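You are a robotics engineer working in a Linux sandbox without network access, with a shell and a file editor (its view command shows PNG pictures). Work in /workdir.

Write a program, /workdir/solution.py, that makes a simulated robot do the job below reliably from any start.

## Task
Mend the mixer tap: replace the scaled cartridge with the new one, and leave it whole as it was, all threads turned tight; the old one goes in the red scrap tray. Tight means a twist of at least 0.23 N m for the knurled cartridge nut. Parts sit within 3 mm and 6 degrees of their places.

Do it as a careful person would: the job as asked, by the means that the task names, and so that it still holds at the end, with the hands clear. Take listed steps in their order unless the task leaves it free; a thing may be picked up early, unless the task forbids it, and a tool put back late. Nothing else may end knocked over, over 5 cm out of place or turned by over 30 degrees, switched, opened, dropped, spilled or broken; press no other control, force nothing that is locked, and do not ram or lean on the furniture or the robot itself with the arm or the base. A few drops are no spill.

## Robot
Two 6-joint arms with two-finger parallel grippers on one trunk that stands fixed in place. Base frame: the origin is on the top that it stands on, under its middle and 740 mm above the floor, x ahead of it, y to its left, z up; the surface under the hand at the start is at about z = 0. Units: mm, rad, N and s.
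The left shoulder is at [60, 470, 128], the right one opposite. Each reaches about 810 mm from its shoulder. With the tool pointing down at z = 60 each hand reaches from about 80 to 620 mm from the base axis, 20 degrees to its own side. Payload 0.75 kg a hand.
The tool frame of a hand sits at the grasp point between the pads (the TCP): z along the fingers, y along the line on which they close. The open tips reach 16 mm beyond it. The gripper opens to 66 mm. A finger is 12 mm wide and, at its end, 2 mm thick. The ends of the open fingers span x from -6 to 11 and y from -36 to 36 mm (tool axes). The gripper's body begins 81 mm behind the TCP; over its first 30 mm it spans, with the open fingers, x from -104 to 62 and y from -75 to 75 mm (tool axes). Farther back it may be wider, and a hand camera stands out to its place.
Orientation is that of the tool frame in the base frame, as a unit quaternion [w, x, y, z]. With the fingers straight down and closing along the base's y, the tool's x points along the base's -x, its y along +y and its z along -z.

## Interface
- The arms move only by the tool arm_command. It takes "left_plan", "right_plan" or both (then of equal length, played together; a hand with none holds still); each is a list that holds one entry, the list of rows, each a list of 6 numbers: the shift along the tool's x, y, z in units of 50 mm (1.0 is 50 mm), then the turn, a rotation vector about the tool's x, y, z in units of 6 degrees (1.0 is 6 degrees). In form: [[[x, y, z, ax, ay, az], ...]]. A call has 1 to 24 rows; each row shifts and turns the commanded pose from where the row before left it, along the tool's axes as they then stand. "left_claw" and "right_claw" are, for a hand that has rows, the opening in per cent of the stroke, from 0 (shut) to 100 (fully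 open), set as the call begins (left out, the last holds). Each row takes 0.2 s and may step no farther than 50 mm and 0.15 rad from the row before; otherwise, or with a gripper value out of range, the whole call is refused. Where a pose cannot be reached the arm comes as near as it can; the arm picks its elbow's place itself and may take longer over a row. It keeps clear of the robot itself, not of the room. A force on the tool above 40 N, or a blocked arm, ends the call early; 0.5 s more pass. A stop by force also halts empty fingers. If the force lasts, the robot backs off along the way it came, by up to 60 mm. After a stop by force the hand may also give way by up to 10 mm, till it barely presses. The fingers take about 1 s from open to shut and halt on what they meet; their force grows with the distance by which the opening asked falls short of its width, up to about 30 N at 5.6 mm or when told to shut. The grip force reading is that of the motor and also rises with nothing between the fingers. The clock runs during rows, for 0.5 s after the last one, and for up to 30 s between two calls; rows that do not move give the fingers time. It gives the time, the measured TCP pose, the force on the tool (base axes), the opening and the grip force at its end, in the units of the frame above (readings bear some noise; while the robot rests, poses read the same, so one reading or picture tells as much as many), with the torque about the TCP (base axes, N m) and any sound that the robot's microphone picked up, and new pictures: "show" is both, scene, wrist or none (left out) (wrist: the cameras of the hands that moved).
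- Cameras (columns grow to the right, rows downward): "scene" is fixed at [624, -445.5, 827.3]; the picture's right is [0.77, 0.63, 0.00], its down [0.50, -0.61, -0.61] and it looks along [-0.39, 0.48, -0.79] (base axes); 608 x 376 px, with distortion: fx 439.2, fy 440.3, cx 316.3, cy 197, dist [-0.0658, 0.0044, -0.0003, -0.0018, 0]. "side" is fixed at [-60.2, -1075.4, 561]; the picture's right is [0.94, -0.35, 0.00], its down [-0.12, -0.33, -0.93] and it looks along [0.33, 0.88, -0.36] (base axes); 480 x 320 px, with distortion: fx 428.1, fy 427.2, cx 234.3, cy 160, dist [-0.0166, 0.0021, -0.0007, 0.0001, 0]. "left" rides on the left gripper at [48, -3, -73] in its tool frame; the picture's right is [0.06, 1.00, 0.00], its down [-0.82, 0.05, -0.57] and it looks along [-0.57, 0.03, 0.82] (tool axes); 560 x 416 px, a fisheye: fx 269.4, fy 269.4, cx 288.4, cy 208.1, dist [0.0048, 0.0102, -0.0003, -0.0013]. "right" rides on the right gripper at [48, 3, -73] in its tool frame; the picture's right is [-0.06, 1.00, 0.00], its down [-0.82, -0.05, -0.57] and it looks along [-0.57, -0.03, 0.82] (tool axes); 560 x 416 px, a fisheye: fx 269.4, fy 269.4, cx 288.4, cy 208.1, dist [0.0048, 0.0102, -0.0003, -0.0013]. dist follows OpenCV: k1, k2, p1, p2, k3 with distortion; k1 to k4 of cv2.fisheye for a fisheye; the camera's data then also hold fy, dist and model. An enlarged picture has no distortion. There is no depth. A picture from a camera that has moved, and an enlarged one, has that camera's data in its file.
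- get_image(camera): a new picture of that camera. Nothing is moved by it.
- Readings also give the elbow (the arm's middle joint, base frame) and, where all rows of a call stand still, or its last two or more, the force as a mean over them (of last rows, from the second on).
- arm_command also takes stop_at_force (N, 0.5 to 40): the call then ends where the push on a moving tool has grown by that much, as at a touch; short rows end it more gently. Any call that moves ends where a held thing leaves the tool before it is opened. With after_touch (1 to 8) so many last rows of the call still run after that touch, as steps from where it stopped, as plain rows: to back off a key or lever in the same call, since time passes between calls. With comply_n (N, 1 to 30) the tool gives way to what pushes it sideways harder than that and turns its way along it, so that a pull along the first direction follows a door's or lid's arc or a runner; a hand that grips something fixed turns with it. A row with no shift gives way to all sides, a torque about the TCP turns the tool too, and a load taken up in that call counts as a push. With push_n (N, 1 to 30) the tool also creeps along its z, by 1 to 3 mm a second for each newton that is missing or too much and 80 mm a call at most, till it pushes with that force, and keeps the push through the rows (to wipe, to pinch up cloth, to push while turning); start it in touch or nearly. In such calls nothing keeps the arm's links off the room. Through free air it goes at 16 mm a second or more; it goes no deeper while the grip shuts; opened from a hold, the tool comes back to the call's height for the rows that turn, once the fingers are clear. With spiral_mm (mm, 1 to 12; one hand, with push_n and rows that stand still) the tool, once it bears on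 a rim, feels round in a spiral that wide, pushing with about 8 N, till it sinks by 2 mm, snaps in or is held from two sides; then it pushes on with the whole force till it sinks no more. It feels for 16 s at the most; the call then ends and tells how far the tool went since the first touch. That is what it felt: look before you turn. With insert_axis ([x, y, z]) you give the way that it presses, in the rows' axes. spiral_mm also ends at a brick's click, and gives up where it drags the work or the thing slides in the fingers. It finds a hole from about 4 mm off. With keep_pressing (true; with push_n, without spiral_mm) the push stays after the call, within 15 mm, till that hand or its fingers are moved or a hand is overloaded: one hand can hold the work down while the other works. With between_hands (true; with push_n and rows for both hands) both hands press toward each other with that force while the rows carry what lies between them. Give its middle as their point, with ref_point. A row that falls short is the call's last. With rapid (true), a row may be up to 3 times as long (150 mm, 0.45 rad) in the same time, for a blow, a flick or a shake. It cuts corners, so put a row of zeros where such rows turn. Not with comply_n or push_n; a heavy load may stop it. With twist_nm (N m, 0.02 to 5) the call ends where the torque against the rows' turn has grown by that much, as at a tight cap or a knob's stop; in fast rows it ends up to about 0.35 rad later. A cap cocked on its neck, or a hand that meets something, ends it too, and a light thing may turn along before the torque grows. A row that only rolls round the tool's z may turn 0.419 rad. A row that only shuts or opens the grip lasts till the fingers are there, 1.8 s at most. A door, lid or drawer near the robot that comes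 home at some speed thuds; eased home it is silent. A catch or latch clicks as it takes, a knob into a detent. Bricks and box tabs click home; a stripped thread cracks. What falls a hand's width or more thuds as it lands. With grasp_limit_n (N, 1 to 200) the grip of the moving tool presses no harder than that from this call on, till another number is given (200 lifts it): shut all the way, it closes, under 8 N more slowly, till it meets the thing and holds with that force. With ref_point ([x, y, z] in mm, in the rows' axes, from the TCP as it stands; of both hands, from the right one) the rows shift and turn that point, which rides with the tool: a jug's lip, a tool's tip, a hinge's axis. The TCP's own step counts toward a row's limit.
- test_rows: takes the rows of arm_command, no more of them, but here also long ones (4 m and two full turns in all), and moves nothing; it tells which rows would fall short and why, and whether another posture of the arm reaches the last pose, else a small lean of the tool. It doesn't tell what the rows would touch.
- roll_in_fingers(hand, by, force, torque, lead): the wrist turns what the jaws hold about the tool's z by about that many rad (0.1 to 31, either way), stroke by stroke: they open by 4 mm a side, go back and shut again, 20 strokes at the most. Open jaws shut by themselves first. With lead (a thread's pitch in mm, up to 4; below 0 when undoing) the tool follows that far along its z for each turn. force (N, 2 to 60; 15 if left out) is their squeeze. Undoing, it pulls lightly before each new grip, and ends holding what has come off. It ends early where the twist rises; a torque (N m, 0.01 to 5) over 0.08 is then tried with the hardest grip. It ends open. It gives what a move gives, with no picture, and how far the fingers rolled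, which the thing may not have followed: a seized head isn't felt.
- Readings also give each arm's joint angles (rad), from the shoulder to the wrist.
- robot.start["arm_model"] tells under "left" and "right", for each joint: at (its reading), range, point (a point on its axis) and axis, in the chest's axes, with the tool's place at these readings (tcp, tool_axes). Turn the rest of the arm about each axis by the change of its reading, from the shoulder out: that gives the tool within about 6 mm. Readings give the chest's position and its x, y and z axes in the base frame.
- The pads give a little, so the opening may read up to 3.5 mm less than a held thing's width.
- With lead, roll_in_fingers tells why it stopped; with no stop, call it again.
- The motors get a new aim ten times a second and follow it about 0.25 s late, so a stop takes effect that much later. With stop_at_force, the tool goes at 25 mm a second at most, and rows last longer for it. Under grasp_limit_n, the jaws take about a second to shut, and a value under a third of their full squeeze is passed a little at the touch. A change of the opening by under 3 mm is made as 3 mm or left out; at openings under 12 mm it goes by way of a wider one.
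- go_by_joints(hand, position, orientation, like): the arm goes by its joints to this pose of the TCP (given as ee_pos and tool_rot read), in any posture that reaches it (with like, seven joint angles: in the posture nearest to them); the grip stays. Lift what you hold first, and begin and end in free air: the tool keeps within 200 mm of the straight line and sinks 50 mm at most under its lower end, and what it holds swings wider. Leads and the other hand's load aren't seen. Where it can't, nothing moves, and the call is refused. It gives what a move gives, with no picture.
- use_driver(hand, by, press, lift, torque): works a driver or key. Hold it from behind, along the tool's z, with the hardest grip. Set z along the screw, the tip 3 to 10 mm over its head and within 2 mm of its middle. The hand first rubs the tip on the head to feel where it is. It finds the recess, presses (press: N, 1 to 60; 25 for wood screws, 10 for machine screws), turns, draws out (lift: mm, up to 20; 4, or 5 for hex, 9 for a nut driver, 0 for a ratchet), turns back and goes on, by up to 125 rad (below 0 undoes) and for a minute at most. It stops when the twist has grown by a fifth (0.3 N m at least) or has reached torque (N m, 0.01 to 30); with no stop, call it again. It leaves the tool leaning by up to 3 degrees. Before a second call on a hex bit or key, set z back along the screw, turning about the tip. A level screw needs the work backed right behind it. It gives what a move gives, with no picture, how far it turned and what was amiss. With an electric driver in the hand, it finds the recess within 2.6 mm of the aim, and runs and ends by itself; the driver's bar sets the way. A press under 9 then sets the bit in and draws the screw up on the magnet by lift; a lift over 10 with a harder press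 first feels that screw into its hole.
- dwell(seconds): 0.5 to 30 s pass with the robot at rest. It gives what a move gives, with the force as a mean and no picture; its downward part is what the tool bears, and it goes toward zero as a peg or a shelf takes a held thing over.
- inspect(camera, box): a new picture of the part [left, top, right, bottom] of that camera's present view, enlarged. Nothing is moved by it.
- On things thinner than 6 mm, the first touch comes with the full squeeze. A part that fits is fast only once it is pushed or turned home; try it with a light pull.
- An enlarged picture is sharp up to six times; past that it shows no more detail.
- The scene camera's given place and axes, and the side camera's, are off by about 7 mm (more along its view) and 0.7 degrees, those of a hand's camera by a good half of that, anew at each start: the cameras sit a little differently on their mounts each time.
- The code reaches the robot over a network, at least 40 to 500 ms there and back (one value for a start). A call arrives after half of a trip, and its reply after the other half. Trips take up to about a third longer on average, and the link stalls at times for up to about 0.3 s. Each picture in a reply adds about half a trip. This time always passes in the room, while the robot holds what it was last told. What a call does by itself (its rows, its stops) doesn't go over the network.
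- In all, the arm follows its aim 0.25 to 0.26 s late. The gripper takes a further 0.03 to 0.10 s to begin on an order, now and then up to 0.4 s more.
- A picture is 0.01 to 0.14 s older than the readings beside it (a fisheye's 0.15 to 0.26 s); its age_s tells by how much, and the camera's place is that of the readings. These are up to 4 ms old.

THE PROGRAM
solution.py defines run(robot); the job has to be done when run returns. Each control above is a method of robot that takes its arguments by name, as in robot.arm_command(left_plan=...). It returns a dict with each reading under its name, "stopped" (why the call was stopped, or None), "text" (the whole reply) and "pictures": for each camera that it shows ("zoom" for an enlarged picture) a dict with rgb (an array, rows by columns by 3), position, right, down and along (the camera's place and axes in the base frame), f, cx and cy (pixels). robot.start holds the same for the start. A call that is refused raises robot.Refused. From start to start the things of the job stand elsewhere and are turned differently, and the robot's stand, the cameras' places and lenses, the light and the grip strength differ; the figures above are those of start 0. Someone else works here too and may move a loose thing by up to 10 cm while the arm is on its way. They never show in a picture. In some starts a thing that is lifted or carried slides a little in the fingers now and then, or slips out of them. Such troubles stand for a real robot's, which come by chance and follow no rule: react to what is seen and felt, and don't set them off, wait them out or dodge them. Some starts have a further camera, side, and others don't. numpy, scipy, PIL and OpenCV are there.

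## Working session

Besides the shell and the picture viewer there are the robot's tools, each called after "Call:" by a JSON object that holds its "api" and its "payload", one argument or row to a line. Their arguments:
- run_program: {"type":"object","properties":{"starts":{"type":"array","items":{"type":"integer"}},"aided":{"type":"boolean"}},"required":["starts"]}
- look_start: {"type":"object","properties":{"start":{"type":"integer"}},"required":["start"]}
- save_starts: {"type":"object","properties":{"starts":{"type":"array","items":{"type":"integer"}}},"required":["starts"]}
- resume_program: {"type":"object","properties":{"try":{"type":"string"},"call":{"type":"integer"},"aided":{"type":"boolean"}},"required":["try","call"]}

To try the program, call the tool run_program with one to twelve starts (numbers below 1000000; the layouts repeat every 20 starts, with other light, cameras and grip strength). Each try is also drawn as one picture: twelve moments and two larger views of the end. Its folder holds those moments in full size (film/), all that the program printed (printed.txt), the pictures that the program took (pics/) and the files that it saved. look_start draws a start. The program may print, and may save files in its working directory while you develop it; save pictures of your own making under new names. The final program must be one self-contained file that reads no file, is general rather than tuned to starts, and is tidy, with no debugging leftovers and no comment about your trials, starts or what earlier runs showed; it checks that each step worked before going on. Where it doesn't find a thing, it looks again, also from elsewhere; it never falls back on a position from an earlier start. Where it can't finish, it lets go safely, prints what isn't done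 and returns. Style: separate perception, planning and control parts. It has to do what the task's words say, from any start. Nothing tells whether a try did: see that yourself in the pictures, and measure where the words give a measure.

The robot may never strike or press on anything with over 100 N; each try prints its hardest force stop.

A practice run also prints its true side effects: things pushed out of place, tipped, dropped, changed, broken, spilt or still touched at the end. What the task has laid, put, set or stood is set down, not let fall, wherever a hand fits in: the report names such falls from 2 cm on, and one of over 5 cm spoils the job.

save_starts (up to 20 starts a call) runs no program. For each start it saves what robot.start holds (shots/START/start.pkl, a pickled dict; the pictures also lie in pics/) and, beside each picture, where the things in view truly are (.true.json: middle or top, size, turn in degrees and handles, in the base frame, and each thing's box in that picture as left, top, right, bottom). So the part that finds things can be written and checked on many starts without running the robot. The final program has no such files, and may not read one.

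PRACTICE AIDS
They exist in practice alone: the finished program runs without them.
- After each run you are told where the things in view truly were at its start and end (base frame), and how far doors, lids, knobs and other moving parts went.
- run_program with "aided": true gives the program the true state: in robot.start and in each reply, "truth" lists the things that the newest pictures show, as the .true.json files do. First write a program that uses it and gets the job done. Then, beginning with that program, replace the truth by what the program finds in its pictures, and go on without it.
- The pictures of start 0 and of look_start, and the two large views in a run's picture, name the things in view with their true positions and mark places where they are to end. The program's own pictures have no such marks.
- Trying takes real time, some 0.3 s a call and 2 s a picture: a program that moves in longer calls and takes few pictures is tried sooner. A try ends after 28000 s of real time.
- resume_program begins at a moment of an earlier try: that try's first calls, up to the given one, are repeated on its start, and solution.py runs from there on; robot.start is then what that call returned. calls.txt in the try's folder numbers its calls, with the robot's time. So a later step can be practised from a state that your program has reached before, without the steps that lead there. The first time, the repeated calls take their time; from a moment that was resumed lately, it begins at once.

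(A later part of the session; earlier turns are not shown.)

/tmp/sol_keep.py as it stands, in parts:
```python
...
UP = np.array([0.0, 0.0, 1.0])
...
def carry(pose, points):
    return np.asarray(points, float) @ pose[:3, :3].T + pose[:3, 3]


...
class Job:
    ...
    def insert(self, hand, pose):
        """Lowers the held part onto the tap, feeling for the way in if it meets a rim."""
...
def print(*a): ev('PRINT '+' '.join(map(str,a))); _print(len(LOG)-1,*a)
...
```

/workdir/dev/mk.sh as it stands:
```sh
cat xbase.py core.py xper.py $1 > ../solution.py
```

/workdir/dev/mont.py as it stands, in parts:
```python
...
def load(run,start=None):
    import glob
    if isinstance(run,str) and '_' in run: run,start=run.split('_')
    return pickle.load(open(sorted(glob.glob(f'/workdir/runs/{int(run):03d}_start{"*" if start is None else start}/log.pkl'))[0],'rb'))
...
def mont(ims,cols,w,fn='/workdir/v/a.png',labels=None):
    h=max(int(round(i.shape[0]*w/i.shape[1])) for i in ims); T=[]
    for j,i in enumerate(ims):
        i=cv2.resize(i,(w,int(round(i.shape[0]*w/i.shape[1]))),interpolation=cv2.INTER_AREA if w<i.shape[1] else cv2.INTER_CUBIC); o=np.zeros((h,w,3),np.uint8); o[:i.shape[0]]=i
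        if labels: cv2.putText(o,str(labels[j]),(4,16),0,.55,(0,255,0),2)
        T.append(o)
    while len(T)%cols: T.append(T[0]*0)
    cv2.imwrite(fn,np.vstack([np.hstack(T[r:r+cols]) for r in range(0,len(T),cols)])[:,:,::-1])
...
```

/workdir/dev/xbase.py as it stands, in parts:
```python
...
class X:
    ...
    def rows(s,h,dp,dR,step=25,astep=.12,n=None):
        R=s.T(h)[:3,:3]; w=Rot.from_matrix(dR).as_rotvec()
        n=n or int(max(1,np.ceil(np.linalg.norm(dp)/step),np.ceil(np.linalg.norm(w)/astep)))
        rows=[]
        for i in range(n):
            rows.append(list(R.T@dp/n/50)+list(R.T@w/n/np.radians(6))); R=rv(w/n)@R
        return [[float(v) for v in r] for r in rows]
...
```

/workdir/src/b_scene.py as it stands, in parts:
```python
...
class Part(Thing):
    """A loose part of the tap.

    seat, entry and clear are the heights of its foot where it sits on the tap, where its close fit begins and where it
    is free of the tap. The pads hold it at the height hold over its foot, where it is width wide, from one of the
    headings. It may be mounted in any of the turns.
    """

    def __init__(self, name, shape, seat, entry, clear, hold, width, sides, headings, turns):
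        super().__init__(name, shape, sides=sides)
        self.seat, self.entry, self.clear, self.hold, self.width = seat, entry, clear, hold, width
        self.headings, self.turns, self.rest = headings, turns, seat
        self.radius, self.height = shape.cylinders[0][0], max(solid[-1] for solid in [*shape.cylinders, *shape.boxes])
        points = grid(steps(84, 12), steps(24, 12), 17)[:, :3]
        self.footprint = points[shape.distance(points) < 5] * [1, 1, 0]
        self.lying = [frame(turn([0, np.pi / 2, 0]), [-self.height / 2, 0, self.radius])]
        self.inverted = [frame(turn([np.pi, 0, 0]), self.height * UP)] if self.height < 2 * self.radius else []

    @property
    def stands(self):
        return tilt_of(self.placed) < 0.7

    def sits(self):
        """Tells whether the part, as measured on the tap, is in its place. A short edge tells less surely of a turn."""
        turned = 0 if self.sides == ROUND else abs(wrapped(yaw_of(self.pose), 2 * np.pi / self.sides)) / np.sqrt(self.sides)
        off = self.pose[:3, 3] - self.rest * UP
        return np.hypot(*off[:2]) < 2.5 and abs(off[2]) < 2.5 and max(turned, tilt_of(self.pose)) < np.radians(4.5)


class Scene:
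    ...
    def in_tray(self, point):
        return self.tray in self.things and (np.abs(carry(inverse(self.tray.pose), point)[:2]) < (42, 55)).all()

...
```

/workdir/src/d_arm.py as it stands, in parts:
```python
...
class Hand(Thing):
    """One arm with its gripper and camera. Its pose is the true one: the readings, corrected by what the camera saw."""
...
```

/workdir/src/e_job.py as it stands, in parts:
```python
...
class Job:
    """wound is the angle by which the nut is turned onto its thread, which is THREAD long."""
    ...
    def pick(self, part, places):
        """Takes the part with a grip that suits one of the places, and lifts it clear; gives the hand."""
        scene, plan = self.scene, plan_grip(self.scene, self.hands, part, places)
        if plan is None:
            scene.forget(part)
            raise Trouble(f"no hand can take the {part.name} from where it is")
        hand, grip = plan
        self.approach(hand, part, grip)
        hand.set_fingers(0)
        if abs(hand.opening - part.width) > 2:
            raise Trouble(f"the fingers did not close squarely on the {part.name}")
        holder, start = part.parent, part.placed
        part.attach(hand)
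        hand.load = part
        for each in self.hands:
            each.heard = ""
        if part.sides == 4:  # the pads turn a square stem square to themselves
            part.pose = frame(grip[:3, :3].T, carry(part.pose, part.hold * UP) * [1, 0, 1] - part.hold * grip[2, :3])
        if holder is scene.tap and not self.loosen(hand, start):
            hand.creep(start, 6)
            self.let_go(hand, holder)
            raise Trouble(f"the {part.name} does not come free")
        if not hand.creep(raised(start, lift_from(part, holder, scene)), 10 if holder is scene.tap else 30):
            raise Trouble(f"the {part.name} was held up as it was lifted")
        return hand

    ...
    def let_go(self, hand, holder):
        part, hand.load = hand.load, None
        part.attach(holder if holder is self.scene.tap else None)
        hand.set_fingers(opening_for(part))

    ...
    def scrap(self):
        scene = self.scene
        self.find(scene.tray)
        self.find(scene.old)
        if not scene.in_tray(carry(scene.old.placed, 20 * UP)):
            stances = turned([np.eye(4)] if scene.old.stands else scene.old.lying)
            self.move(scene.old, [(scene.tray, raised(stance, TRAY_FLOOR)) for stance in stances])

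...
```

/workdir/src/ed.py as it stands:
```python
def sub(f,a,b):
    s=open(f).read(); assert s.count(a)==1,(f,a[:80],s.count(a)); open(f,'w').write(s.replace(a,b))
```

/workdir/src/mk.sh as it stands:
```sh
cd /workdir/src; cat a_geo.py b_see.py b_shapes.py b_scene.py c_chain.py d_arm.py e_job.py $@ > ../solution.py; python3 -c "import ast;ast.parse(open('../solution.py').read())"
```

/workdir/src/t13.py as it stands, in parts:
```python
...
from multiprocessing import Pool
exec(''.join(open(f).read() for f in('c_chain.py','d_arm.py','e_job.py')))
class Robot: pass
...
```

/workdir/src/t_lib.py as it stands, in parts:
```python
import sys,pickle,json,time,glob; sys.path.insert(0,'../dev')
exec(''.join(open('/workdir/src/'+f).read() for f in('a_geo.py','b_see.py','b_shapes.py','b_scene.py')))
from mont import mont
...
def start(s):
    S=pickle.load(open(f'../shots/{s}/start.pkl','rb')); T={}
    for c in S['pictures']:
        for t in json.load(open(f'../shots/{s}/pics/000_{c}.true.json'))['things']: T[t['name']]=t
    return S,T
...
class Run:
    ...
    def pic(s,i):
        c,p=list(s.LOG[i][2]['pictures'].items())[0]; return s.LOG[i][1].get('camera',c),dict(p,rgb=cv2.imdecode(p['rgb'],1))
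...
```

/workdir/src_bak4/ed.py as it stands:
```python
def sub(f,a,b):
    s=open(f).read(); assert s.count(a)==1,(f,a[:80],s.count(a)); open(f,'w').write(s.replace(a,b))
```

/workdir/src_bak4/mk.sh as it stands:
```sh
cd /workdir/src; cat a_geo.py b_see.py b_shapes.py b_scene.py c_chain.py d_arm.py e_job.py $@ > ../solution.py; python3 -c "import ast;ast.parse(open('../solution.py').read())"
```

```bash
cd /workdir/src; grep -h "^new c\|^old c" ../runs/033_*/printed.txt /dev/null -H | cut -c9-150; cat ../dev/mont.py
```

```text
033_start41/printed.txt:old c [ -29. -113.  112.] -> [  17. -151.   22.] tilt 90 [5.0, 39.0] [213, 217]
033_start41/printed.txt:new c [ 35.  94. 146.] -> [-2. 68. 30.] tilt 95 [12.0, 48.0] [243, 247]
033_start43/printed.txt:old c [-22. -86. 122.] -> [  35. -153.   22.] tilt 90 [4.0, 39.0] [206, 210]
033_start43/printed.txt:new c [  6. 160. 172.] -> [ 37. 206.  38.] tilt 0 [9.0, 67.0] [265, 269]
033_start45/printed.txt:old c [ -28. -121.  109.] -> [ -82. -106.   22.] tilt 90 [6.0, 37.0] [205, 209]
033_start45/printed.txt:new c [-56. 189. 142.] -> [-53. 187.  38.] tilt 0 [9.0, 67.0] [241, 245]
033_start46/printed.txt:old c [-12. -60. 132.] -> [   7. -160.   22.] tilt 90 [9.0, 34.0] [208, 212]
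033_start46/printed.txt:new c [ -8. 191.  88.] -> [-25. 228.  22.] tilt 90 [8.0, 36.0] [239, 243]
033_start50/printed.txt:old c [ -31. -135.  105.] -> [-15. -92.  23.] tilt 88 [9.0, 36.0] [211, 215]
033_start52/printed.txt:old c [ -36. -138.  100.] -> [  -6. -112.   22.] tilt 90 [4.0, 39.0] [204, 208]
033_start52/printed.txt:new c [ 48. 127. 144.] -> [ 12. 182.  22.] tilt 90 [5.0, 38.0] [234, 238]
033_start55/printed.txt:old c [-23. -88. 121.] -> [ -69. -103.   22.] tilt 90 [8.0, 35.0] [216, 220]
033_start55/printed.txt:new c [ 97. -32.  93.] -> [62. 10. 22.] tilt 90 [7.0, 36.0] [247, 251]
033_start56/printed.txt:old c [-12. -48. 133.] -> [ -40. -105.   22.] tilt 90 [4.0, 39.0] [200, 204]
033_start56/printed.txt:new c [ -4. 174. 141.] -> [-23. 186.  38.] tilt 0 [9.0, 67.0] [232, 236]
033_start57/printed.txt:old c [ -33. -150.   90.] -> [ -43. -104.   22.] tilt 90 [7.0, 36.0] [214, 218]
033_start57/printed.txt:new c [ 19. 178.  77.] -> [  6. 181.  38.] tilt 0 [9.0, 67.0] [244, 248]
033_start58/printed.txt:old c [ -41. -153.   90.] -> [  24. -152.   22.] tilt 90 [7.0, 36.0] [213, 217]
033_start58/printed.txt:new c [-51. 119.  93.] -> [-55. 106.  38.] tilt 0 [9.0, 67.0] [246, 250]
import pickle,sys,cv2,numpy as np
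def load(run,start=None):
    import glob
    if isinstance(run,str) and '_' in run: run,start=run.split('_')
    return pickle.load(open(sorted(glob.glob(f'/workdir/runs/{int(run):03d}_start{"*" if start is None else start}/log.pkl'))[0],'rb'))
def pics(log,tag=None):
    out=[]
    for i,(n,k,r) in enumerate(log):
        for c,p in r.get('pictures',{}).items():
            if tag is None or n.split(':')[-1] in tag.split(','): out.append((i,n,c,p,r))
    return out
def mont(ims,cols,w,fn='/workdir/v/a.png',labels=None):
    h=max(int(round(i.shape[0]*w/i.shape[1])) for i in ims); T=[]
    for j,i in enumerate(ims):
        i=cv2.resize(i,(w,int(round(i.shape[0]*w/i.shape[1]))),interpolation=cv2.INTER_AREA if w<i.shape[1] else cv2.INTER_CUBIC); o=np.zeros((h,w,3),np.uint8); o[:i.shape[0]]=i
        if labels: cv2.putText(o,str(labels[j]),(4,16),0,.55,(0,255,0),2)
        T.append(o)
    while len(T)%cols: T.append(T[0]*0)
    cv2.imwrite(fn,np.vstack([np.hstack(T[r:r+cols]) for r in range(0,len(T),cols)])[:,:,::-1])
if __name__=='__main__':
    P=pics(load(sys.argv[1]),sys.argv[2])
    if len(sys.argv)>5: P=eval('P['+sys.argv[5]+']')
    mont([p[3]['rgb'] for p in P],int(sys.argv[3]),int(sys.argv[4]),labels=[f'{p[0]} {p[1].split(":")[-1]}' for p in P])
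```

```bash
cd /workdir/src; python3 - <<'E'
from t_lib import *
ims=[];L=[]
for n,I in (('33_41',(243,247)),('33_46',(239,243)),('33_52',(234,238)),('33_55',(247,251))):
    R=Run(n)
    for i in I: ims.append(R.pic(i)[1]['rgb']); L.append(n+':%d'%i)
mont(ims,4,380,labels=L)
E
```

```text
(no output)
```

View /workdir/v/a.png

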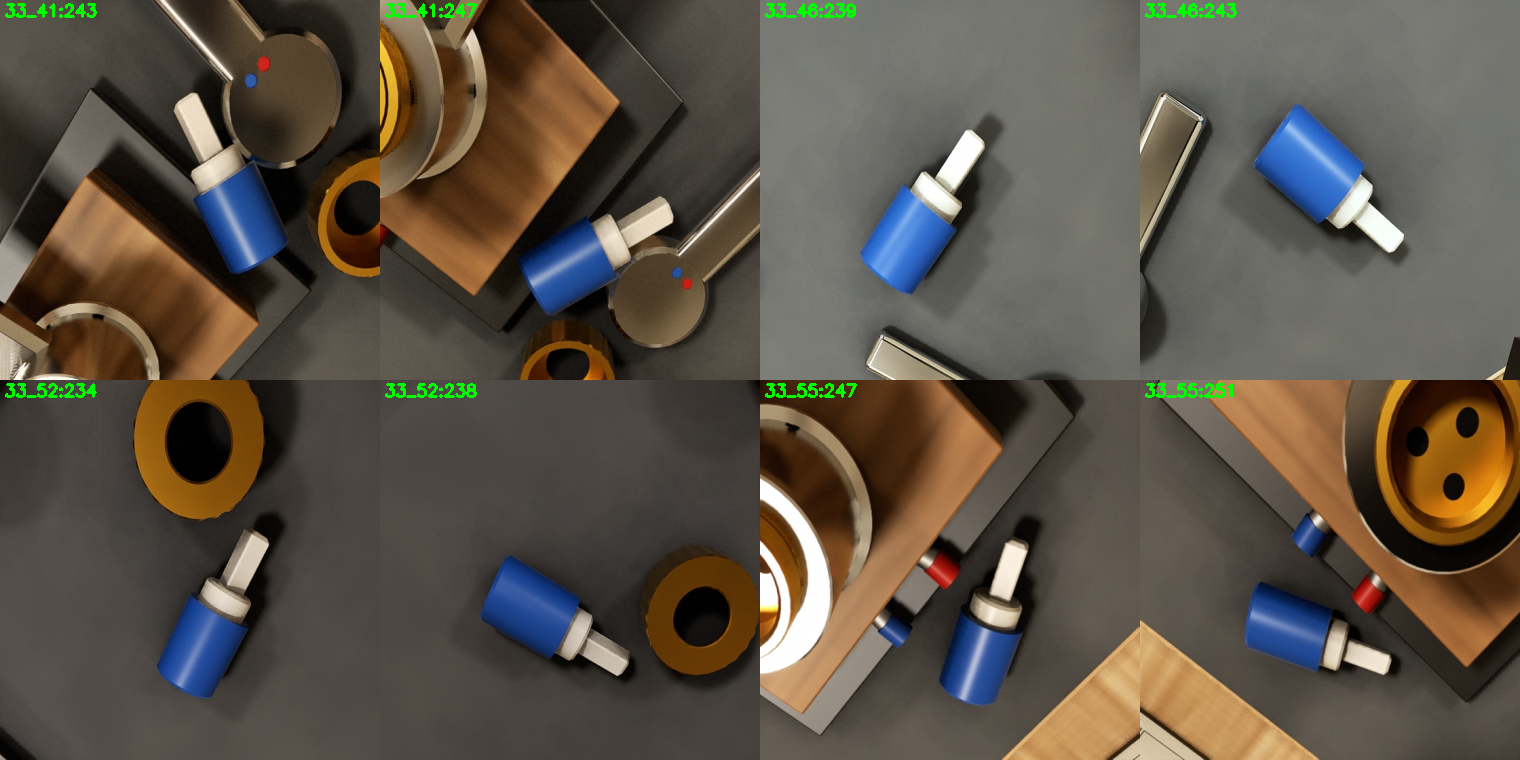

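```bash
cd /workdir; cat > solution.py <<'E'
import numpy as np
from scipy.spatial.transform import Rotation
def q(z,x):
    z=np.array(z,float); z/=np.linalg.norm(z); x=np.array(x,float); x-=z*(x@z); x/=np.linalg.norm(x)
    a=Rotation.from_matrix(np.c_[x,np.cross(z,x),z]).as_quat(); return [float(a[3]),*map(float,a[:3])]
def run(robot):
    robot.arm_command(left_plan=[[[0,0,-0.4,0,0,0]]*6])
    r=robot.go_by_joints(hand='left',position=[300,90,330],orientation=q([0.3,-1,0],[0,0,1])); print(r['left_ee_pos'])
    r=robot.go_by_joints(hand='right',position=[350,-90,340],orientation=q([0,1,0.35],[0,0,1])); print(r['right_ee_pos'])
    robot.dwell(seconds=1)
    p=robot.get_image(camera='right')['pictures']['right']
    v=np.array([312,50,330])-p['position']; c=np.array([v@p['right'],v@p['down'],v@p['along']]); r=np.hypot(*c[:2]); u=c[:2]/r*np.arctan2(r,c[2])*p['f']+[p['cx'],p['cy']]
    robot.inspect(camera='right',box=[int(u[0]-50),int(u[1]-50),int(u[0]+50),int(u[1]+50)])
E
```

```text
(no output)
```

Call:
{"api": "resume_program", "payload": {
  "try": "039_start93",
  "call": 240
}}

```text
start 93: the program crashed; ended at 389 s after 3 calls; force stops 0; side effects: mixer cartridge is still touched; picture: runs/041_start93/film.png
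truly, at the start (base frame, mm): new cartridge middle [410.0, 56.0, 38.0], turned 136.0 degrees; cartridge cover middle [320.0, 30.0, 124.0], turned -90.0 degrees; mixer lever middle [291.0, 30.0, 156.0], turned -90.0 degrees; mixer scrap top [255.0, -175.0, 13.0], turned -90.0 degrees; basin mixer tap middle [292.0, 30.0, 63.0], turned -90.0 degrees; red scrap tray middle [255.0, -175.0, 20.0], turned -90.0 degrees; grey work board middle [310.0, 30.0, 11.0], turned -90.0 degrees; tap leaflet middle [581.0, 38.0, 133.0], turned -90.0 degrees
truly, at the end (base frame, mm): new cartridge middle [314.0, 65.0, 324.0], turned 17.0 degrees; cartridge cover middle [220.0, 188.0, 26.0], turned -90.0 degrees; knurled cartridge nut middle [281.0, 289.0, 22.0], turned -29.0 degrees; mixer lever middle [351.0, 189.0, 20.0], turned -90.0 degrees; scaled cartridge middle [259.0, -176.0, 42.0], turned -128.0 degrees; mixer scrap top [255.0, -175.0, 13.0], turned -90.0 degrees; basin mixer tap middle [292.0, 30.0, 63.0], turned -90.0 degrees; grey work board middle [310.0, 30.0, 11.0], turned -90.0 degrees; tap leaflet middle [581.0, 38.0, 133.0], turned -90.0 degrees; red scrap tray middle [255.0, -175.0, 20.0], turned -90.0 degrees
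[301.2, 86.6, 319.7]
Traceback (most recent call last):
  File "solution.py", line 9, in run
    r=robot.go_by_joints(hand='right',position=[350,-90,340],orientation=q([0,1,0.35],[0,0,1])); print(r['right_ee_pos'])
Refused: it found no way there; nothing moved
```

```bash
cd /workdir; cat > solution.py <<'E'
import numpy as np
from scipy.spatial.transform import Rotation
def q(z,x):
    z=np.array(z,float); z/=np.linalg.norm(z); x=np.array(x,float); x-=z*(x@z); x/=np.linalg.norm(x)
    a=Rotation.from_matrix(np.c_[x,np.cross(z,x),z]).as_quat(); return [float(a[3]),*map(float,a[:3])]
def run(robot):
    robot.arm_command(left_plan=[[[0,0,-0.4,0,0,0]]*6])
    r=robot.go_by_joints(hand='left',position=[300,90,330],orientation=q([0.3,-1,0],[0,0,1])); print(r['left_ee_pos'])
    cams=['scene']
    for x in ([0,0,1],[0,0,-1]):
        try:
            r=robot.go_by_joints(hand='right',position=[290,-70,300],orientation=q([0.4,1,0],x)); print(r['right_ee_pos']); cams.append('right'); break
        except robot.Refused as e: print(e)
    robot.dwell(seconds=1)
    for cam in cams:
        p=robot.get_image(camera=cam)['pictures'][cam]
        v=np.array([320,40,324])-p['position']; c=np.array([v@p['right'],v@p['down'],v@p['along']]); r=np.hypot(*c[:2]); u=c[:2]/r*(np.arctan2(r,c[2]) if cam=='right' else r/c[2])*p['f']+[p['cx'],p['cy']]
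        try: robot.inspect(camera=cam,box=[int(u[0]-45),int(u[1]-45),int(u[0]+45),int(u[1]+45)])
        except robot.Refused as e: print(e)
E
```

```text
(no output)
```

Call:
{"api": "resume_program", "payload": {
  "try": "039_start93",
  "call": 240
}}

```text
start 93: the program ran to its end; ended at 395 s after 8 calls; force stops 0; side effects: mixer cartridge is still touched; picture: runs/042_start93/film.png
truly, at the start (base frame, mm): new cartridge middle [410.0, 56.0, 38.0], turned 136.0 degrees; cartridge cover middle [320.0, 30.0, 124.0], turned -90.0 degrees; mixer lever middle [291.0, 30.0, 156.0], turned -90.0 degrees; mixer scrap top [255.0, -175.0, 13.0], turned -90.0 degrees; basin mixer tap middle [292.0, 30.0, 63.0], turned -90.0 degrees; red scrap tray middle [255.0, -175.0, 20.0], turned -90.0 degrees; grey work board middle [310.0, 30.0, 11.0], turned -90.0 degrees; tap leaflet middle [581.0, 38.0, 133.0], turned -90.0 degrees
truly, at the end (base frame, mm): new cartridge middle [313.0, 66.0, 324.0], turned 17.0 degrees; cartridge cover middle [220.0, 188.0, 26.0], turned -90.0 degrees; knurled cartridge nut middle [281.0, 289.0, 22.0], turned -29.0 degrees; mixer lever middle [351.0, 189.0, 20.0], turned -90.0 degrees; scaled cartridge middle [259.0, -176.0, 42.0], turned -128.0 degrees; mixer scrap top [255.0, -175.0, 13.0], turned -90.0 degrees; basin mixer tap middle [292.0, 30.0, 63.0], turned -90.0 degrees; red scrap tray middle [255.0, -175.0, 20.0], turned -90.0 degrees; grey work board middle [310.0, 30.0, 11.0], turned -90.0 degrees; tap leaflet middle [581.0, 38.0, 133.0], turned -90.0 degrees
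[301.2, 86.6, 319.7]
[292.2, -67.3, 289.7]
```

```bash
cd /workdir; cp /tmp/sol_keep.py solution.py; python3 - <<'E'
import cv2,glob,numpy as np,sys
sys.path.insert(0,'dev'); from mont import mont
fs=sorted(glob.glob('/workdir/runs/042_start93/pics/*.png'))[-4:]; print(fs)
mont([cv2.imread(f)[:,:,::-1] for f in fs],2,560)
E
```

```text
['/workdir/runs/042_start93/pics/285_scene.png', '/workdir/runs/042_start93/pics/286_zoom.png', '/workdir/runs/042_start93/pics/287_right.png', '/workdir/runs/042_start93/pics/288_zoom.png']
```

View /workdir/v/a.png

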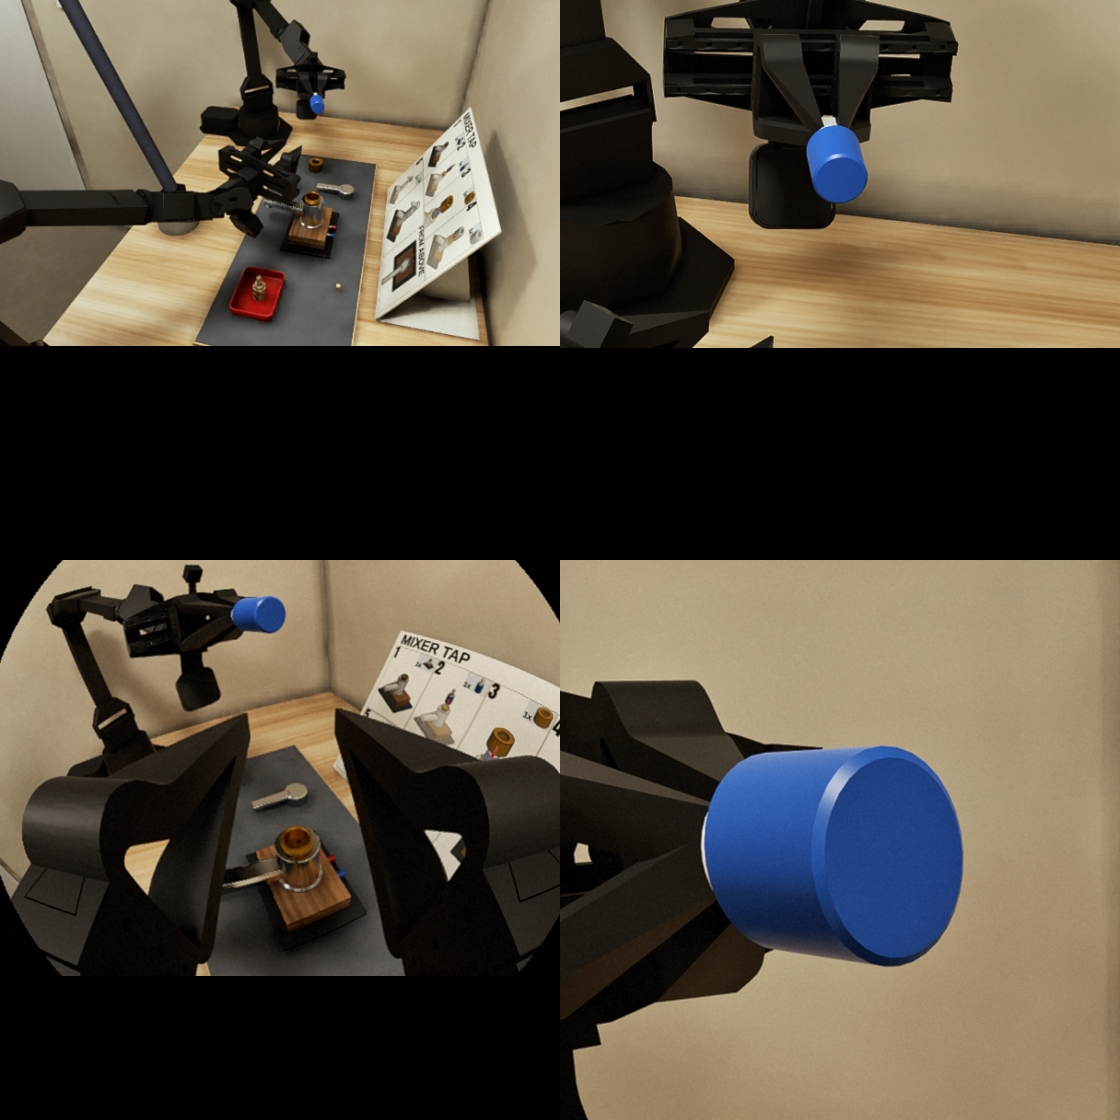

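```bash
cd /workdir/src; for p in lever cover nut; do grep -h "^$p" ../runs/033_*/printed.txt /dev/null -H | sed 's/.*033_start//; s/.printed.txt:/ /' | cut -c1-110; done; grep -l "slipped" ../runs/*/printed.txt | while read f; do echo -n "$f "; grep slipped $f | tr '\n' ' '; echo; done; cat t9.py
```

```text
41 lever [ -2. 108. 204.] -> [-31. 100.  20.] tilt 0 [9.0, 31.0] [34, 38]
43 lever [-28. 169. 195.] -> [-47. 169.  20.] tilt 0 [9.0, 31.0] [36, 40]
45 lever [ 68. 202. 192.] -> [ 48. 256.  25.] tilt 90 [-2.0, 52.0] [37, 41]
46 lever [ 73. 132. 128.] -> [ 45. 190.  20.] tilt 180 [9.0, 31.0] [36, 40]
50 lever [ 40. 112. 119.] -> [18. 75. 44.] tilt 90 [1.0, 87.0] [35, 39]
52 lever [-10.  68. 197.] -> [-201.  237.   11.] tilt 180 [0.0, 22.0] [33, 37]
55 lever [-36. 175. 124.] -> [-77. 175.  20.] tilt 0 [9.0, 31.0] [48, 52]
56 lever [ 45.  54. 156.] -> [ 40. 148.  20.] tilt 180 [9.0, 31.0] [35, 39]
57 lever [-13. 217.  90.] -> [-56. 216.  20.] tilt 0 [9.0, 31.0] [36, 40]
58 lever [ 55. 123. 199.] -> [ 22. 109.  20.] tilt 0 [9.0, 31.0] [38, 42]
41 cover [-94. 189. 177.] -> [-61. 242.  26.] tilt 180 [9.0, 43.0] [74, 78]
43 cover [ 44.  77. 183.] -> [ 41. 133.  32.] tilt 90 [4.0, 61.0] [75, 79]
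45 cover [ 36. 100. 178.] -> [ 91. 163.  26.] tilt 180 [9.0, 43.0] [75, 79]
46 cover [-40.  57. 187.] -> [-165.  338.   17.] tilt 180 [0.0, 34.0] [75, 79]
50 cover [  63. -151.  184.] -> [ -77. -179.   37.] tilt 151 [8.0, 66.0] [74, 78]
52 cover [-96. 153. 174.] -> [-106.  146.   26.] tilt 0 [9.0, 43.0] [70, 74]
55 cover [ 58. 152. 173.] -> [ 47. 154.  26.] tilt 0 [9.0, 43.0] [86, 90]
56 cover [-92. 211. 146.] -> [-132.  297.   26.] tilt 180 [9.0, 43.0] [72, 76]
57 cover [ 52. 222. 180.] -> [ 39. 226.  26.] tilt 0 [9.0, 43.0] [74, 78]
58 cover [  65. -195.  178.] -> [  56. -211.   26.] tilt 0 [9.0, 43.0] [79, 83]
41 nut [ 37.  65. 183.] -> [47. 94. 22.] tilt 180 [9.0, 35.0] [174, 178]
43 nut [ 63. 218. 182.] -> [ 71. 213.  22.] tilt 0 [9.0, 35.0] [171, 175]
45 nut [-84. 100. 182.] -> [-79. 103.  22.] tilt 0 [9.0, 35.0] [169, 173]
46 nut [-99. 138. 164.] -> [-91. 143.  22.] tilt 0 [9.0, 35.0] [172, 176]
50 nut [  64. -204.  178.] -> [  34. -150.   22.] tilt 180 [9.0, 35.0] [179, 183]
52 nut [-24. 211. 187.] -> [-33. 206.  22.] tilt 0 [9.0, 35.0] [168, 172]
55 nut [ 26.  85. 191.] -> [  2. 150.  22.] tilt 180 [9.0, 35.0] [180, 184]
56 nut [ 50. 223. 180.] -> [ 29. 235.  22.] tilt 0 [9.0, 35.0] [166, 170]
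57 nut [-97. 115. 125.] -> [-109.  117.   22.] tilt 0 [9.0, 35.0] [173, 177]
58 nut [-85. 156. 184.] -> [-13. 242.  22.] tilt 0 [9.0, 35.0] [176, 180]
../runs/025_start16/printed.txt 37 Trying again: the lever slipped out of the fingers 
../runs/029_start24/printed.txt 45 Not done: the lever slipped out of the fingers 
../runs/034_start68/printed.txt 22 Trouble: the lever slipped out of the fingers 
../runs/034_start70/printed.txt 22 Trouble: the lever slipped out of the fingers 54 Trouble: the lever slipped out of the fingers 
from t_lib import *
import re
from multiprocessing import Pool
NAMES={'lever':('lever','mixer lever'),'cover':('cover','cartridge cover'),'nut':('nut','knurled cartridge nut'),'old c':('old','scaled cartridge'),'new c':('new','new cartridge')}
def cases():
    C=[]
    for d in sorted(glob.glob('/workdir/runs/033_*')):
        for l in open(d+'/printed.txt'):
            m=re.match(r'(\w+(?: c)?) \[.*-> \[(.*?)\] tilt (\d+) .* \[(\d+), (\d+)\]',l)
            if m: C+=[('33_'+d.split('start')[1],m[1],np.array(m[2].split(),float),int(m[3]),int(m[k])) for k in(4,5)]
    return C
RUNS={}
def setup(c):
    n,name,p,tilt,i=c; R=RUNS.setdefault(n,None) or Run(n); RUNS[n]=R
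    sc,cam=R.state(i,False); part=getattr(sc,NAMES[name][0]); part.parent=None
    o=R.truth(0)['cartridge cover']['centre']
    for k in range(i,i-12,-1):
        t=R.truth(k).get(NAMES[name][1])
        if t: p[:]=np.array(t['centre'])-[o[0],o[1],0]; break
    return R,sc,cam,part
def one(c):
    R,sc,cam,part=setup(c); n,name,p,tilt,i=c; t0=time.process_time()
    P=sc.likely_places(cam,R.view(i-1,cam),part); rank=next((k for k,q in enumerate(P) if np.hypot(*(q-p)[:2])<(45 if name=='lever' else 25)),-1)
    S=[]; m=sc.measure
    def mm(*a): r=m(*a); S.append(round(float(r),2)); return r
    sc.measure=mm; ok=sc.recognise(cam,R.view(i,cam),part,P[rank] if rank>=0 else np.r_[p[:2]+8,25])
    mid=carry(part.placed,[-29*(name=='lever'),0,part.height/2]); im=overlay(R.pic(i)[1],cam,[part] if ok else [],sc.things,.7,view=R.view(i,cam))
    return c,rank,ok,S,round(57.3*tilt_of(part.placed)),(mid-p).round(),round(time.process_time()-t0,1),im
if __name__=='__main__':
    C=[c for c in cases() if c[1][:3] in sys.argv[1].split(',') or sys.argv[1]=='all']; res=Pool(2).map(one,C); ims=[];L=[]
    for c,rank,ok,S,t,d,cpu,im in sorted(res,key=lambda r:(r[0][1],r[0][3])):
        bad=bool(rank<0 or not ok or abs(t-c[3])>10 or np.hypot(*d[:2])>6)
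        if bad or len(sys.argv)>2: print(c[0],c[4],c[1],c[3],'rank',rank,ok,' '.join('%d'%(100*s) for s in S),t,d,cpu,'BAD'*bad)
        if bad or (len(sys.argv)>2 and c[3]>0): ims.append(im); L.append(f'{c[0]}:{c[4]}')
    print(len(res),'ranks',np.bincount([r[1]+1 for r in res]),'min best',min(max(r[3]) for r in res if r[2]),'cpu',max(r[6] for r in res))
    if ims: mont(ims[:20],5,384,labels=L[:20])
```

```bash
cd /workdir/runs; grep -n -B14 -A6 "slipped" 029_start24/trace.txt | cut -c1-230 | head -40; head -c 900 025_start16/printed.txt; ls 025_start16; echo; for f in 03[2-9]_*/trace.txt; do python3 - "$f" <<'E'
import sys,re
f=sys.argv[1]; out=[]
for l in open(f):
    m=re.match(r'(\d+)\s+measure (\w+).* d\[(.*?)\] inhand',l)
    if m:
        d=[float(x) for x in m[3].split()]
        if sum(x*x for x in d[:3])**.5>3.5 : out.append(f'{m[2]}@{m[1]}:{d[:3]}')
if out: print(f.split('/')[0],*out)
E
done
```

```text
17-13     travel(left hand,[-70. 130. 200.]) miss [-0.4  0.9  0.4  0.6  0.4  0.4] q [ 1.2   0.14  1.51 -0.07  1.55  0.54]
18-15     locate W b 0.99/160 t 0.70/157 d[ 0.3 -1.6  0.4  0.2 -0.  -0.1] tap [-0.1  0.9] -0.1
19-16     measure new cartridge 0.97 [ -2.  148.1   9. ] y-5 t0.0 d[-1.  -0.9  0.   0.   0.  -5.2]
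20-16     recognise(camera,new cartridge) [ -9. 147.  25.] True
21-16 approach(right hand,lever,[ 1.7  0.9 22.8])
22-21   travel(right hand,[  1.5   1.8 207.8],64) miss [ 0.5  0.7 -2.9 -0.2  0.2 -0.1] q [ 1.18  0.47  0.97 -0.15  1.63  0.67]
23-24   locate W b 1.00/208 t 0.88/347 d[ 0.6  1.7  0.4 -0.2 -0.1  0.1] tap [-0.4  0.8] 0.2
24-24   measure lever 0.88 [ -0.2   0.8 144.7] y0 t0.3 d[ 0.2  0.  -0.3  0.1 -0.3 -0. ]
25-27   creep [  1.5   1.7 185.5] True: 1.0/25/0.4 0.8/5/0.9 0.4/1/1.1 0.5/0/1.1
26-29   locate z b 1.00/39 t 0.90/158 d[-0.1 -0.4  0.1  0.   0.1  0. ] tap [-0.4  0.8] 0.2
27-29   measure lever 0.90 [ -0.3   0.9 144.8] y0 t0.2 d[-0.1  0.   0.2  0.1  0.2  0.1]
28-32   creep [  1.3   1.8 167.6] True: 0.6/18/1.2 0.2/9/1.2 0.6/4/1.2 0.8/1/1.1
29-33 set_fingers(0) -> 39.2 at [  1.5   2.2 168.1]
30-45   !! stopped in row 2 (right hand): the held thing left the tool; the commanded pose is now the measured one
31:45 PRINT Not done: the lever slipped out of the fingers
37 Trying again: the lever slipped out of the fingers
466 pressed to 145.3144353272291
calls 478 pics 84 clock 755.2 real 831 cpu 22
calls.txt
film
film.png
log.pkl
pics
printed.txt
solution.py
trace.txt

032_start55 cover@84:[3.6, 0.6, 7.9]
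034_start63 new@349:[-1.9, -2.1, 2.8]
034_start66 old@220:[-1.3, 1.8, 3.5] new@291:[1.0, 2.1, -3.7] new@296:[-1.1, 0.9, 4.6] cover@499:[-4.9, 1.7, 6.6] cover@504:[2.5, 1.0, -2.7]
034_start67 old@256:[7.9, 1.0, 8.4]
034_start68 old@397:[7.6, -0.9, 9.5]
034_start70 old@276:[6.0, 1.3, 11.8] old@276:[-3.5, 1.0, 11.2]
035_start72 nut@283:[-0.2, -0.2, 4.6] cover@397:[-0.3, 0.4, 6.4]
039_start90 cover@428:[1.5, -0.9, 8.1] cover@428:[-0.4, -1.1, 7.8]
```

```bash
cd /workdir/runs; sed -n 14,48p 025_start16/trace.txt | cut -c1-200; grep -n "cover" 039_start90/trace.txt | sed -n '18,50p' | cut -c1-170
```

```text
12     locate W b 1.00/135 t 0.76/97 d[-0.3  0.5  0.5 -0.1 -0.2  0.1] tap [0.  0.7] 0.1
13     travel(left hand,[-70. 130. 200.]) miss [-0.8  0.2 -3.   0.6  0.2  0.9] q [ 1.04  0.03  1.63 -0.04  1.48  0.44]
15     locate W b 0.99/149 t 0.70/161 d[-0.4 -1.   0.5 -0.2  0.  -0. ] tap [-0.1 -0. ] -0.1
16     measure new cartridge 0.98 [ -2.9 172.4   9. ] y12 t0.0 d[0.1 0.4 0.  0.  0.  0.5]
16     recognise(camera,new cartridge) [ -9. 168.  25.] True
16 move(lever)
16   pick(lever)
16     approach(left hand,lever,[ 1.8 -0.5 22.8])
17       travel(left hand,[  1.7  -0.5 207.8],64) miss [-1.2 -2.3  3.7 -0.5 -0.4 -0.1] q [ 1.08  0.54  0.89 -0.13  1.66  0.83]
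20       locate W b 0.99/148 t 0.77/298 d[ 0.3 -0.2 -0.2  0.1 -0.3  0.2] tap [-0.3  0.8] 0.1
20       measure lever 0.65 [  0.1   0.8 144.7] y0 t0.2 d[ 0.3  0.  -0.3  0.  -0.2  0.3]
22       creep [  1.9   0.3 185.4] True: 1.7/19/0.6 2.1/3/1.0 0.5/-3/1.7
24       locate z b 1.00/21 t 0.82/152 d[-0.4  0.3 -0.3 -0.1  0.1  0.1] tap [-0.3  0.8] 0.1
24       measure lever 0.87 [ -0.1   0.7 144.9] y0 t0.3 d[-0.2 -0.1  0.2 -0.  -0.1 -0.3]
27       creep [  1.7   0.3 167.7] True: 0.9/14/1.9 0.4/11/1.9 0.9/4/2.1 0.8/-1/2.2
28     set_fingers(0) -> 38.3 at [  0.8  -0.1 166.3]
31       !! heard: pop
31     creep [ -0.1   0.7 150.9] True: 0.0/-6/0.0[F9] 0.1/-6/0.3[F-10] 0.2/-6/0.7[F-16] 0.1/1/0.6
36     creep [ -0.1   0.7 184.9] True: 0.1/-33/0.6 1.2/-21/0.4 1.1/-14/0.4 1.5/-2/0.3 1.1/-1/0.4 0.4/-1/0.5
36   place(left hand,lever)
37       !! heard: thud | stopped in row 18 (left hand): the held thing left the tool; the commanded pose is now the measured one
37 PRINT Trying again: the lever slipped out of the fingers
37 recover()
38   set_fingers(25) -> 25.1 at [ 54.8  96.6 167.6]
38 find(lever)
40   locate W b 0.93/101 t 0.89/201 d[ 0.1 -1.5  0.1  0.3  0.1 -0.1] tap [ 0.3 -1.3] 0.1
41   measure lever 0.82 [76.7 59.9  9. ] y-31 t0.0 d[-1.3 -1.1  0.   0.   0.  -8.2]
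41   recognise(camera,lever) [78. 57. 25.] True
41 move(cover)
41   pick(cover)
41     approach(left hand,cover,[ 0.9 -1.6 30.3])
42       travel(left hand,[  1.2  -2.9 201.3],66) miss [ 0.2 -0.6  3.4 -0.6  0.1 -0.1] q [ 1.06  0.5   0.97 -0.05  1.56  0.02]
45       locate W b 1.00/210 t 0.88/374 d[ 1.4 -0.3 -0.5  0.   0.3 -0. ] tap [ 0.4 -0.6] -0.0
45       measure cover 0.93 [  0.7  -0.9 106.9] y-0 t0.6 d[ 0.3 -0.3 -0.1 -0.4 -0.4  0. ]
48       creep [  1.7  -2.5 155.2] True: 1.1/43/0.5 0.2/23/1.2 0.2/3/1.5 0.5/-0/1.5
329:428   measure cover 0.45 [  4.5   2.1 171.4] y-1 t14.6 d[0. 0. 0. 0. 0. 0.] inhand [3.3 0.9 7.3]
330:428   measure cover 0.71 [  4.   -0.8 162.8] y-1 t4.6 d[ 1.5 -0.9  8.1  0.   2.9 -0. ] inhand [ 3.6  0.  15.4]
331:428   measure cover 0.78 [  3.9  -1.4 163.2] y-1 t4.3 d[-0.4 -1.1  7.8  0.7 -3.8  0. ] inhand [ 3.9  0.1 14.9]
332:428   measure cover 0.39 [  0.8  -4.  171. ] y-1 t6.9 d[0. 0. 0. 0. 0. 0.] inhand [2.7 0.9 7.3]
333:428   measure cover 0.37 [ -0.4  -6.  171.5] y-1 t14.1 d[0. 0. 0. 0. 0. 0.] inhand [2.4 0.9 7.3]
334:428   measure cover 0.34 [ -1.6  -8.  172.2] y-1 t21.2 d[0. 0. 0. 0. 0. 0.] inhand [2.2 0.9 7.4]
335:428   measure cover 0.37 [ -2.7  -9.8 173.2] y-2 t28.4 d[0. 0. 0. 0. 0. 0.] inhand [2.1 0.9 7.5]
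339:434     measure cover 0.88 [  0.8  -2.  142. ] y-1 t1.2 d[-0.  -0.  -0.   0.  -0.1 -0. ] inhand [ 3.9  0.1 14.9]
346:459   measure cover 0.93 [  0.8  -2.5 106.9] y-1 t0.9 d[-0.2  0.2 -0.7  0.3 -0.5 -0. ]
396:535 recover()
```

```bash
cd /workdir/src; cat > x6.py <<'E'

NAMES={'lever':'mixer lever','cover':'cartridge cover','nut':'knurled cartridge nut','old cartridge':'scaled cartridge','new cartridge':'new cartridge'}
DROP={}; CARRY=[None]
_bring=Job.bring_over
def bring(s,hand,places):
    if 'rng' not in DROP:
        rng=DROP['rng']=np.random.default_rng(int(abs(s.robot.start['left_ee_pos'][0])*100)+SEED); DROP['todo']={n:int(rng.integers(0,2)) if 'cart' not in n else 0 for n in rng.choice(PARTS,COUNT,replace=False)}
    n=hand.load.name
    if n in DROP['todo']:
        DROP['todo'][n]-=1
        if DROP['todo'][n]==-1: CARRY[0]=hand
    try: return _bring(s,hand,places)
    finally: CARRY[0]=None
Job.bring_over=bring
_call=Hand.call
def call(s,control,**k):
    if control=='arm_command' and CARRY[0] is s:
        CARRY[0]=None; p=s.side+'_plan'; rows=k[p][0]; n=max(1,int(len(rows)*DROP['rng'].uniform(.15,.85)))
        _call(s,control,**{p:[rows[:n]]}); _call(s,control,**{p:[[[0]*6]*3],s.side+'_claw':min(100,(s.load.width+20)/.66)})
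        r=_call(s,control,**{p:[[[0]*6]*8],s.side+'_claw':0}); t=[x for x in s.robot.get_image(camera='scene').get('truth',[]) if x['name']==NAMES[s.load.name]]
        print('DROP',s.load.name,*([carry(s.base,t[0]['centre']).round(),'tilt',t[0]['tilt']] if t else ['?']))
        return dict(r,stopped='left')
    return _call(s,control,**k)
Hand.call=call
E
cat > mx.sh <<'E'
# mx.sh "parts" count seed
cd /workdir/src; (cat dbg.py x6.py; echo "PARTS,COUNT,SEED=$1,$2,$3") > /tmp/x.py; sh mk.sh /tmp/x.py
E
sh mx.sh "['cover','nut','old cartridge','new cartridge']" 2 1
```

```text
(no output)
```

```bash
cd /workdir/src; python3 - <<'E'
from ed import sub
sub('b_scene.py','''        self.headings, self.turns, self.rest = headings, turns, seat
''','''        self.headings, self.turns, self.rest, self.laid = headings, turns, seat, False
''')
sub('b_scene.py','''    headings. It may be mounted in any of the turns.
''','''    headings. It may be mounted in any of the turns. It is laid once a hand has set it down, as against let it fall.
''')
sub('e_job.py','''        hand.load = part
        for each''','''        hand.load, part.laid = part, False
        for each''')
sub('e_job.py','''        part, hand.load = hand.load, None
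''','''        part, hand.load, part.laid = hand.load, None, True
''')
sub('e_job.py','''        if not scene.in_tray(carry(scene.old.placed, 20 * UP)):''','''        if not (scene.old.laid and scene.in_tray(carry(scene.old.placed, 20 * UP))):''')
E
sh mx.sh "['cover','nut','old cartridge','new cartridge']" 2 1
```

```text
(no output)
```

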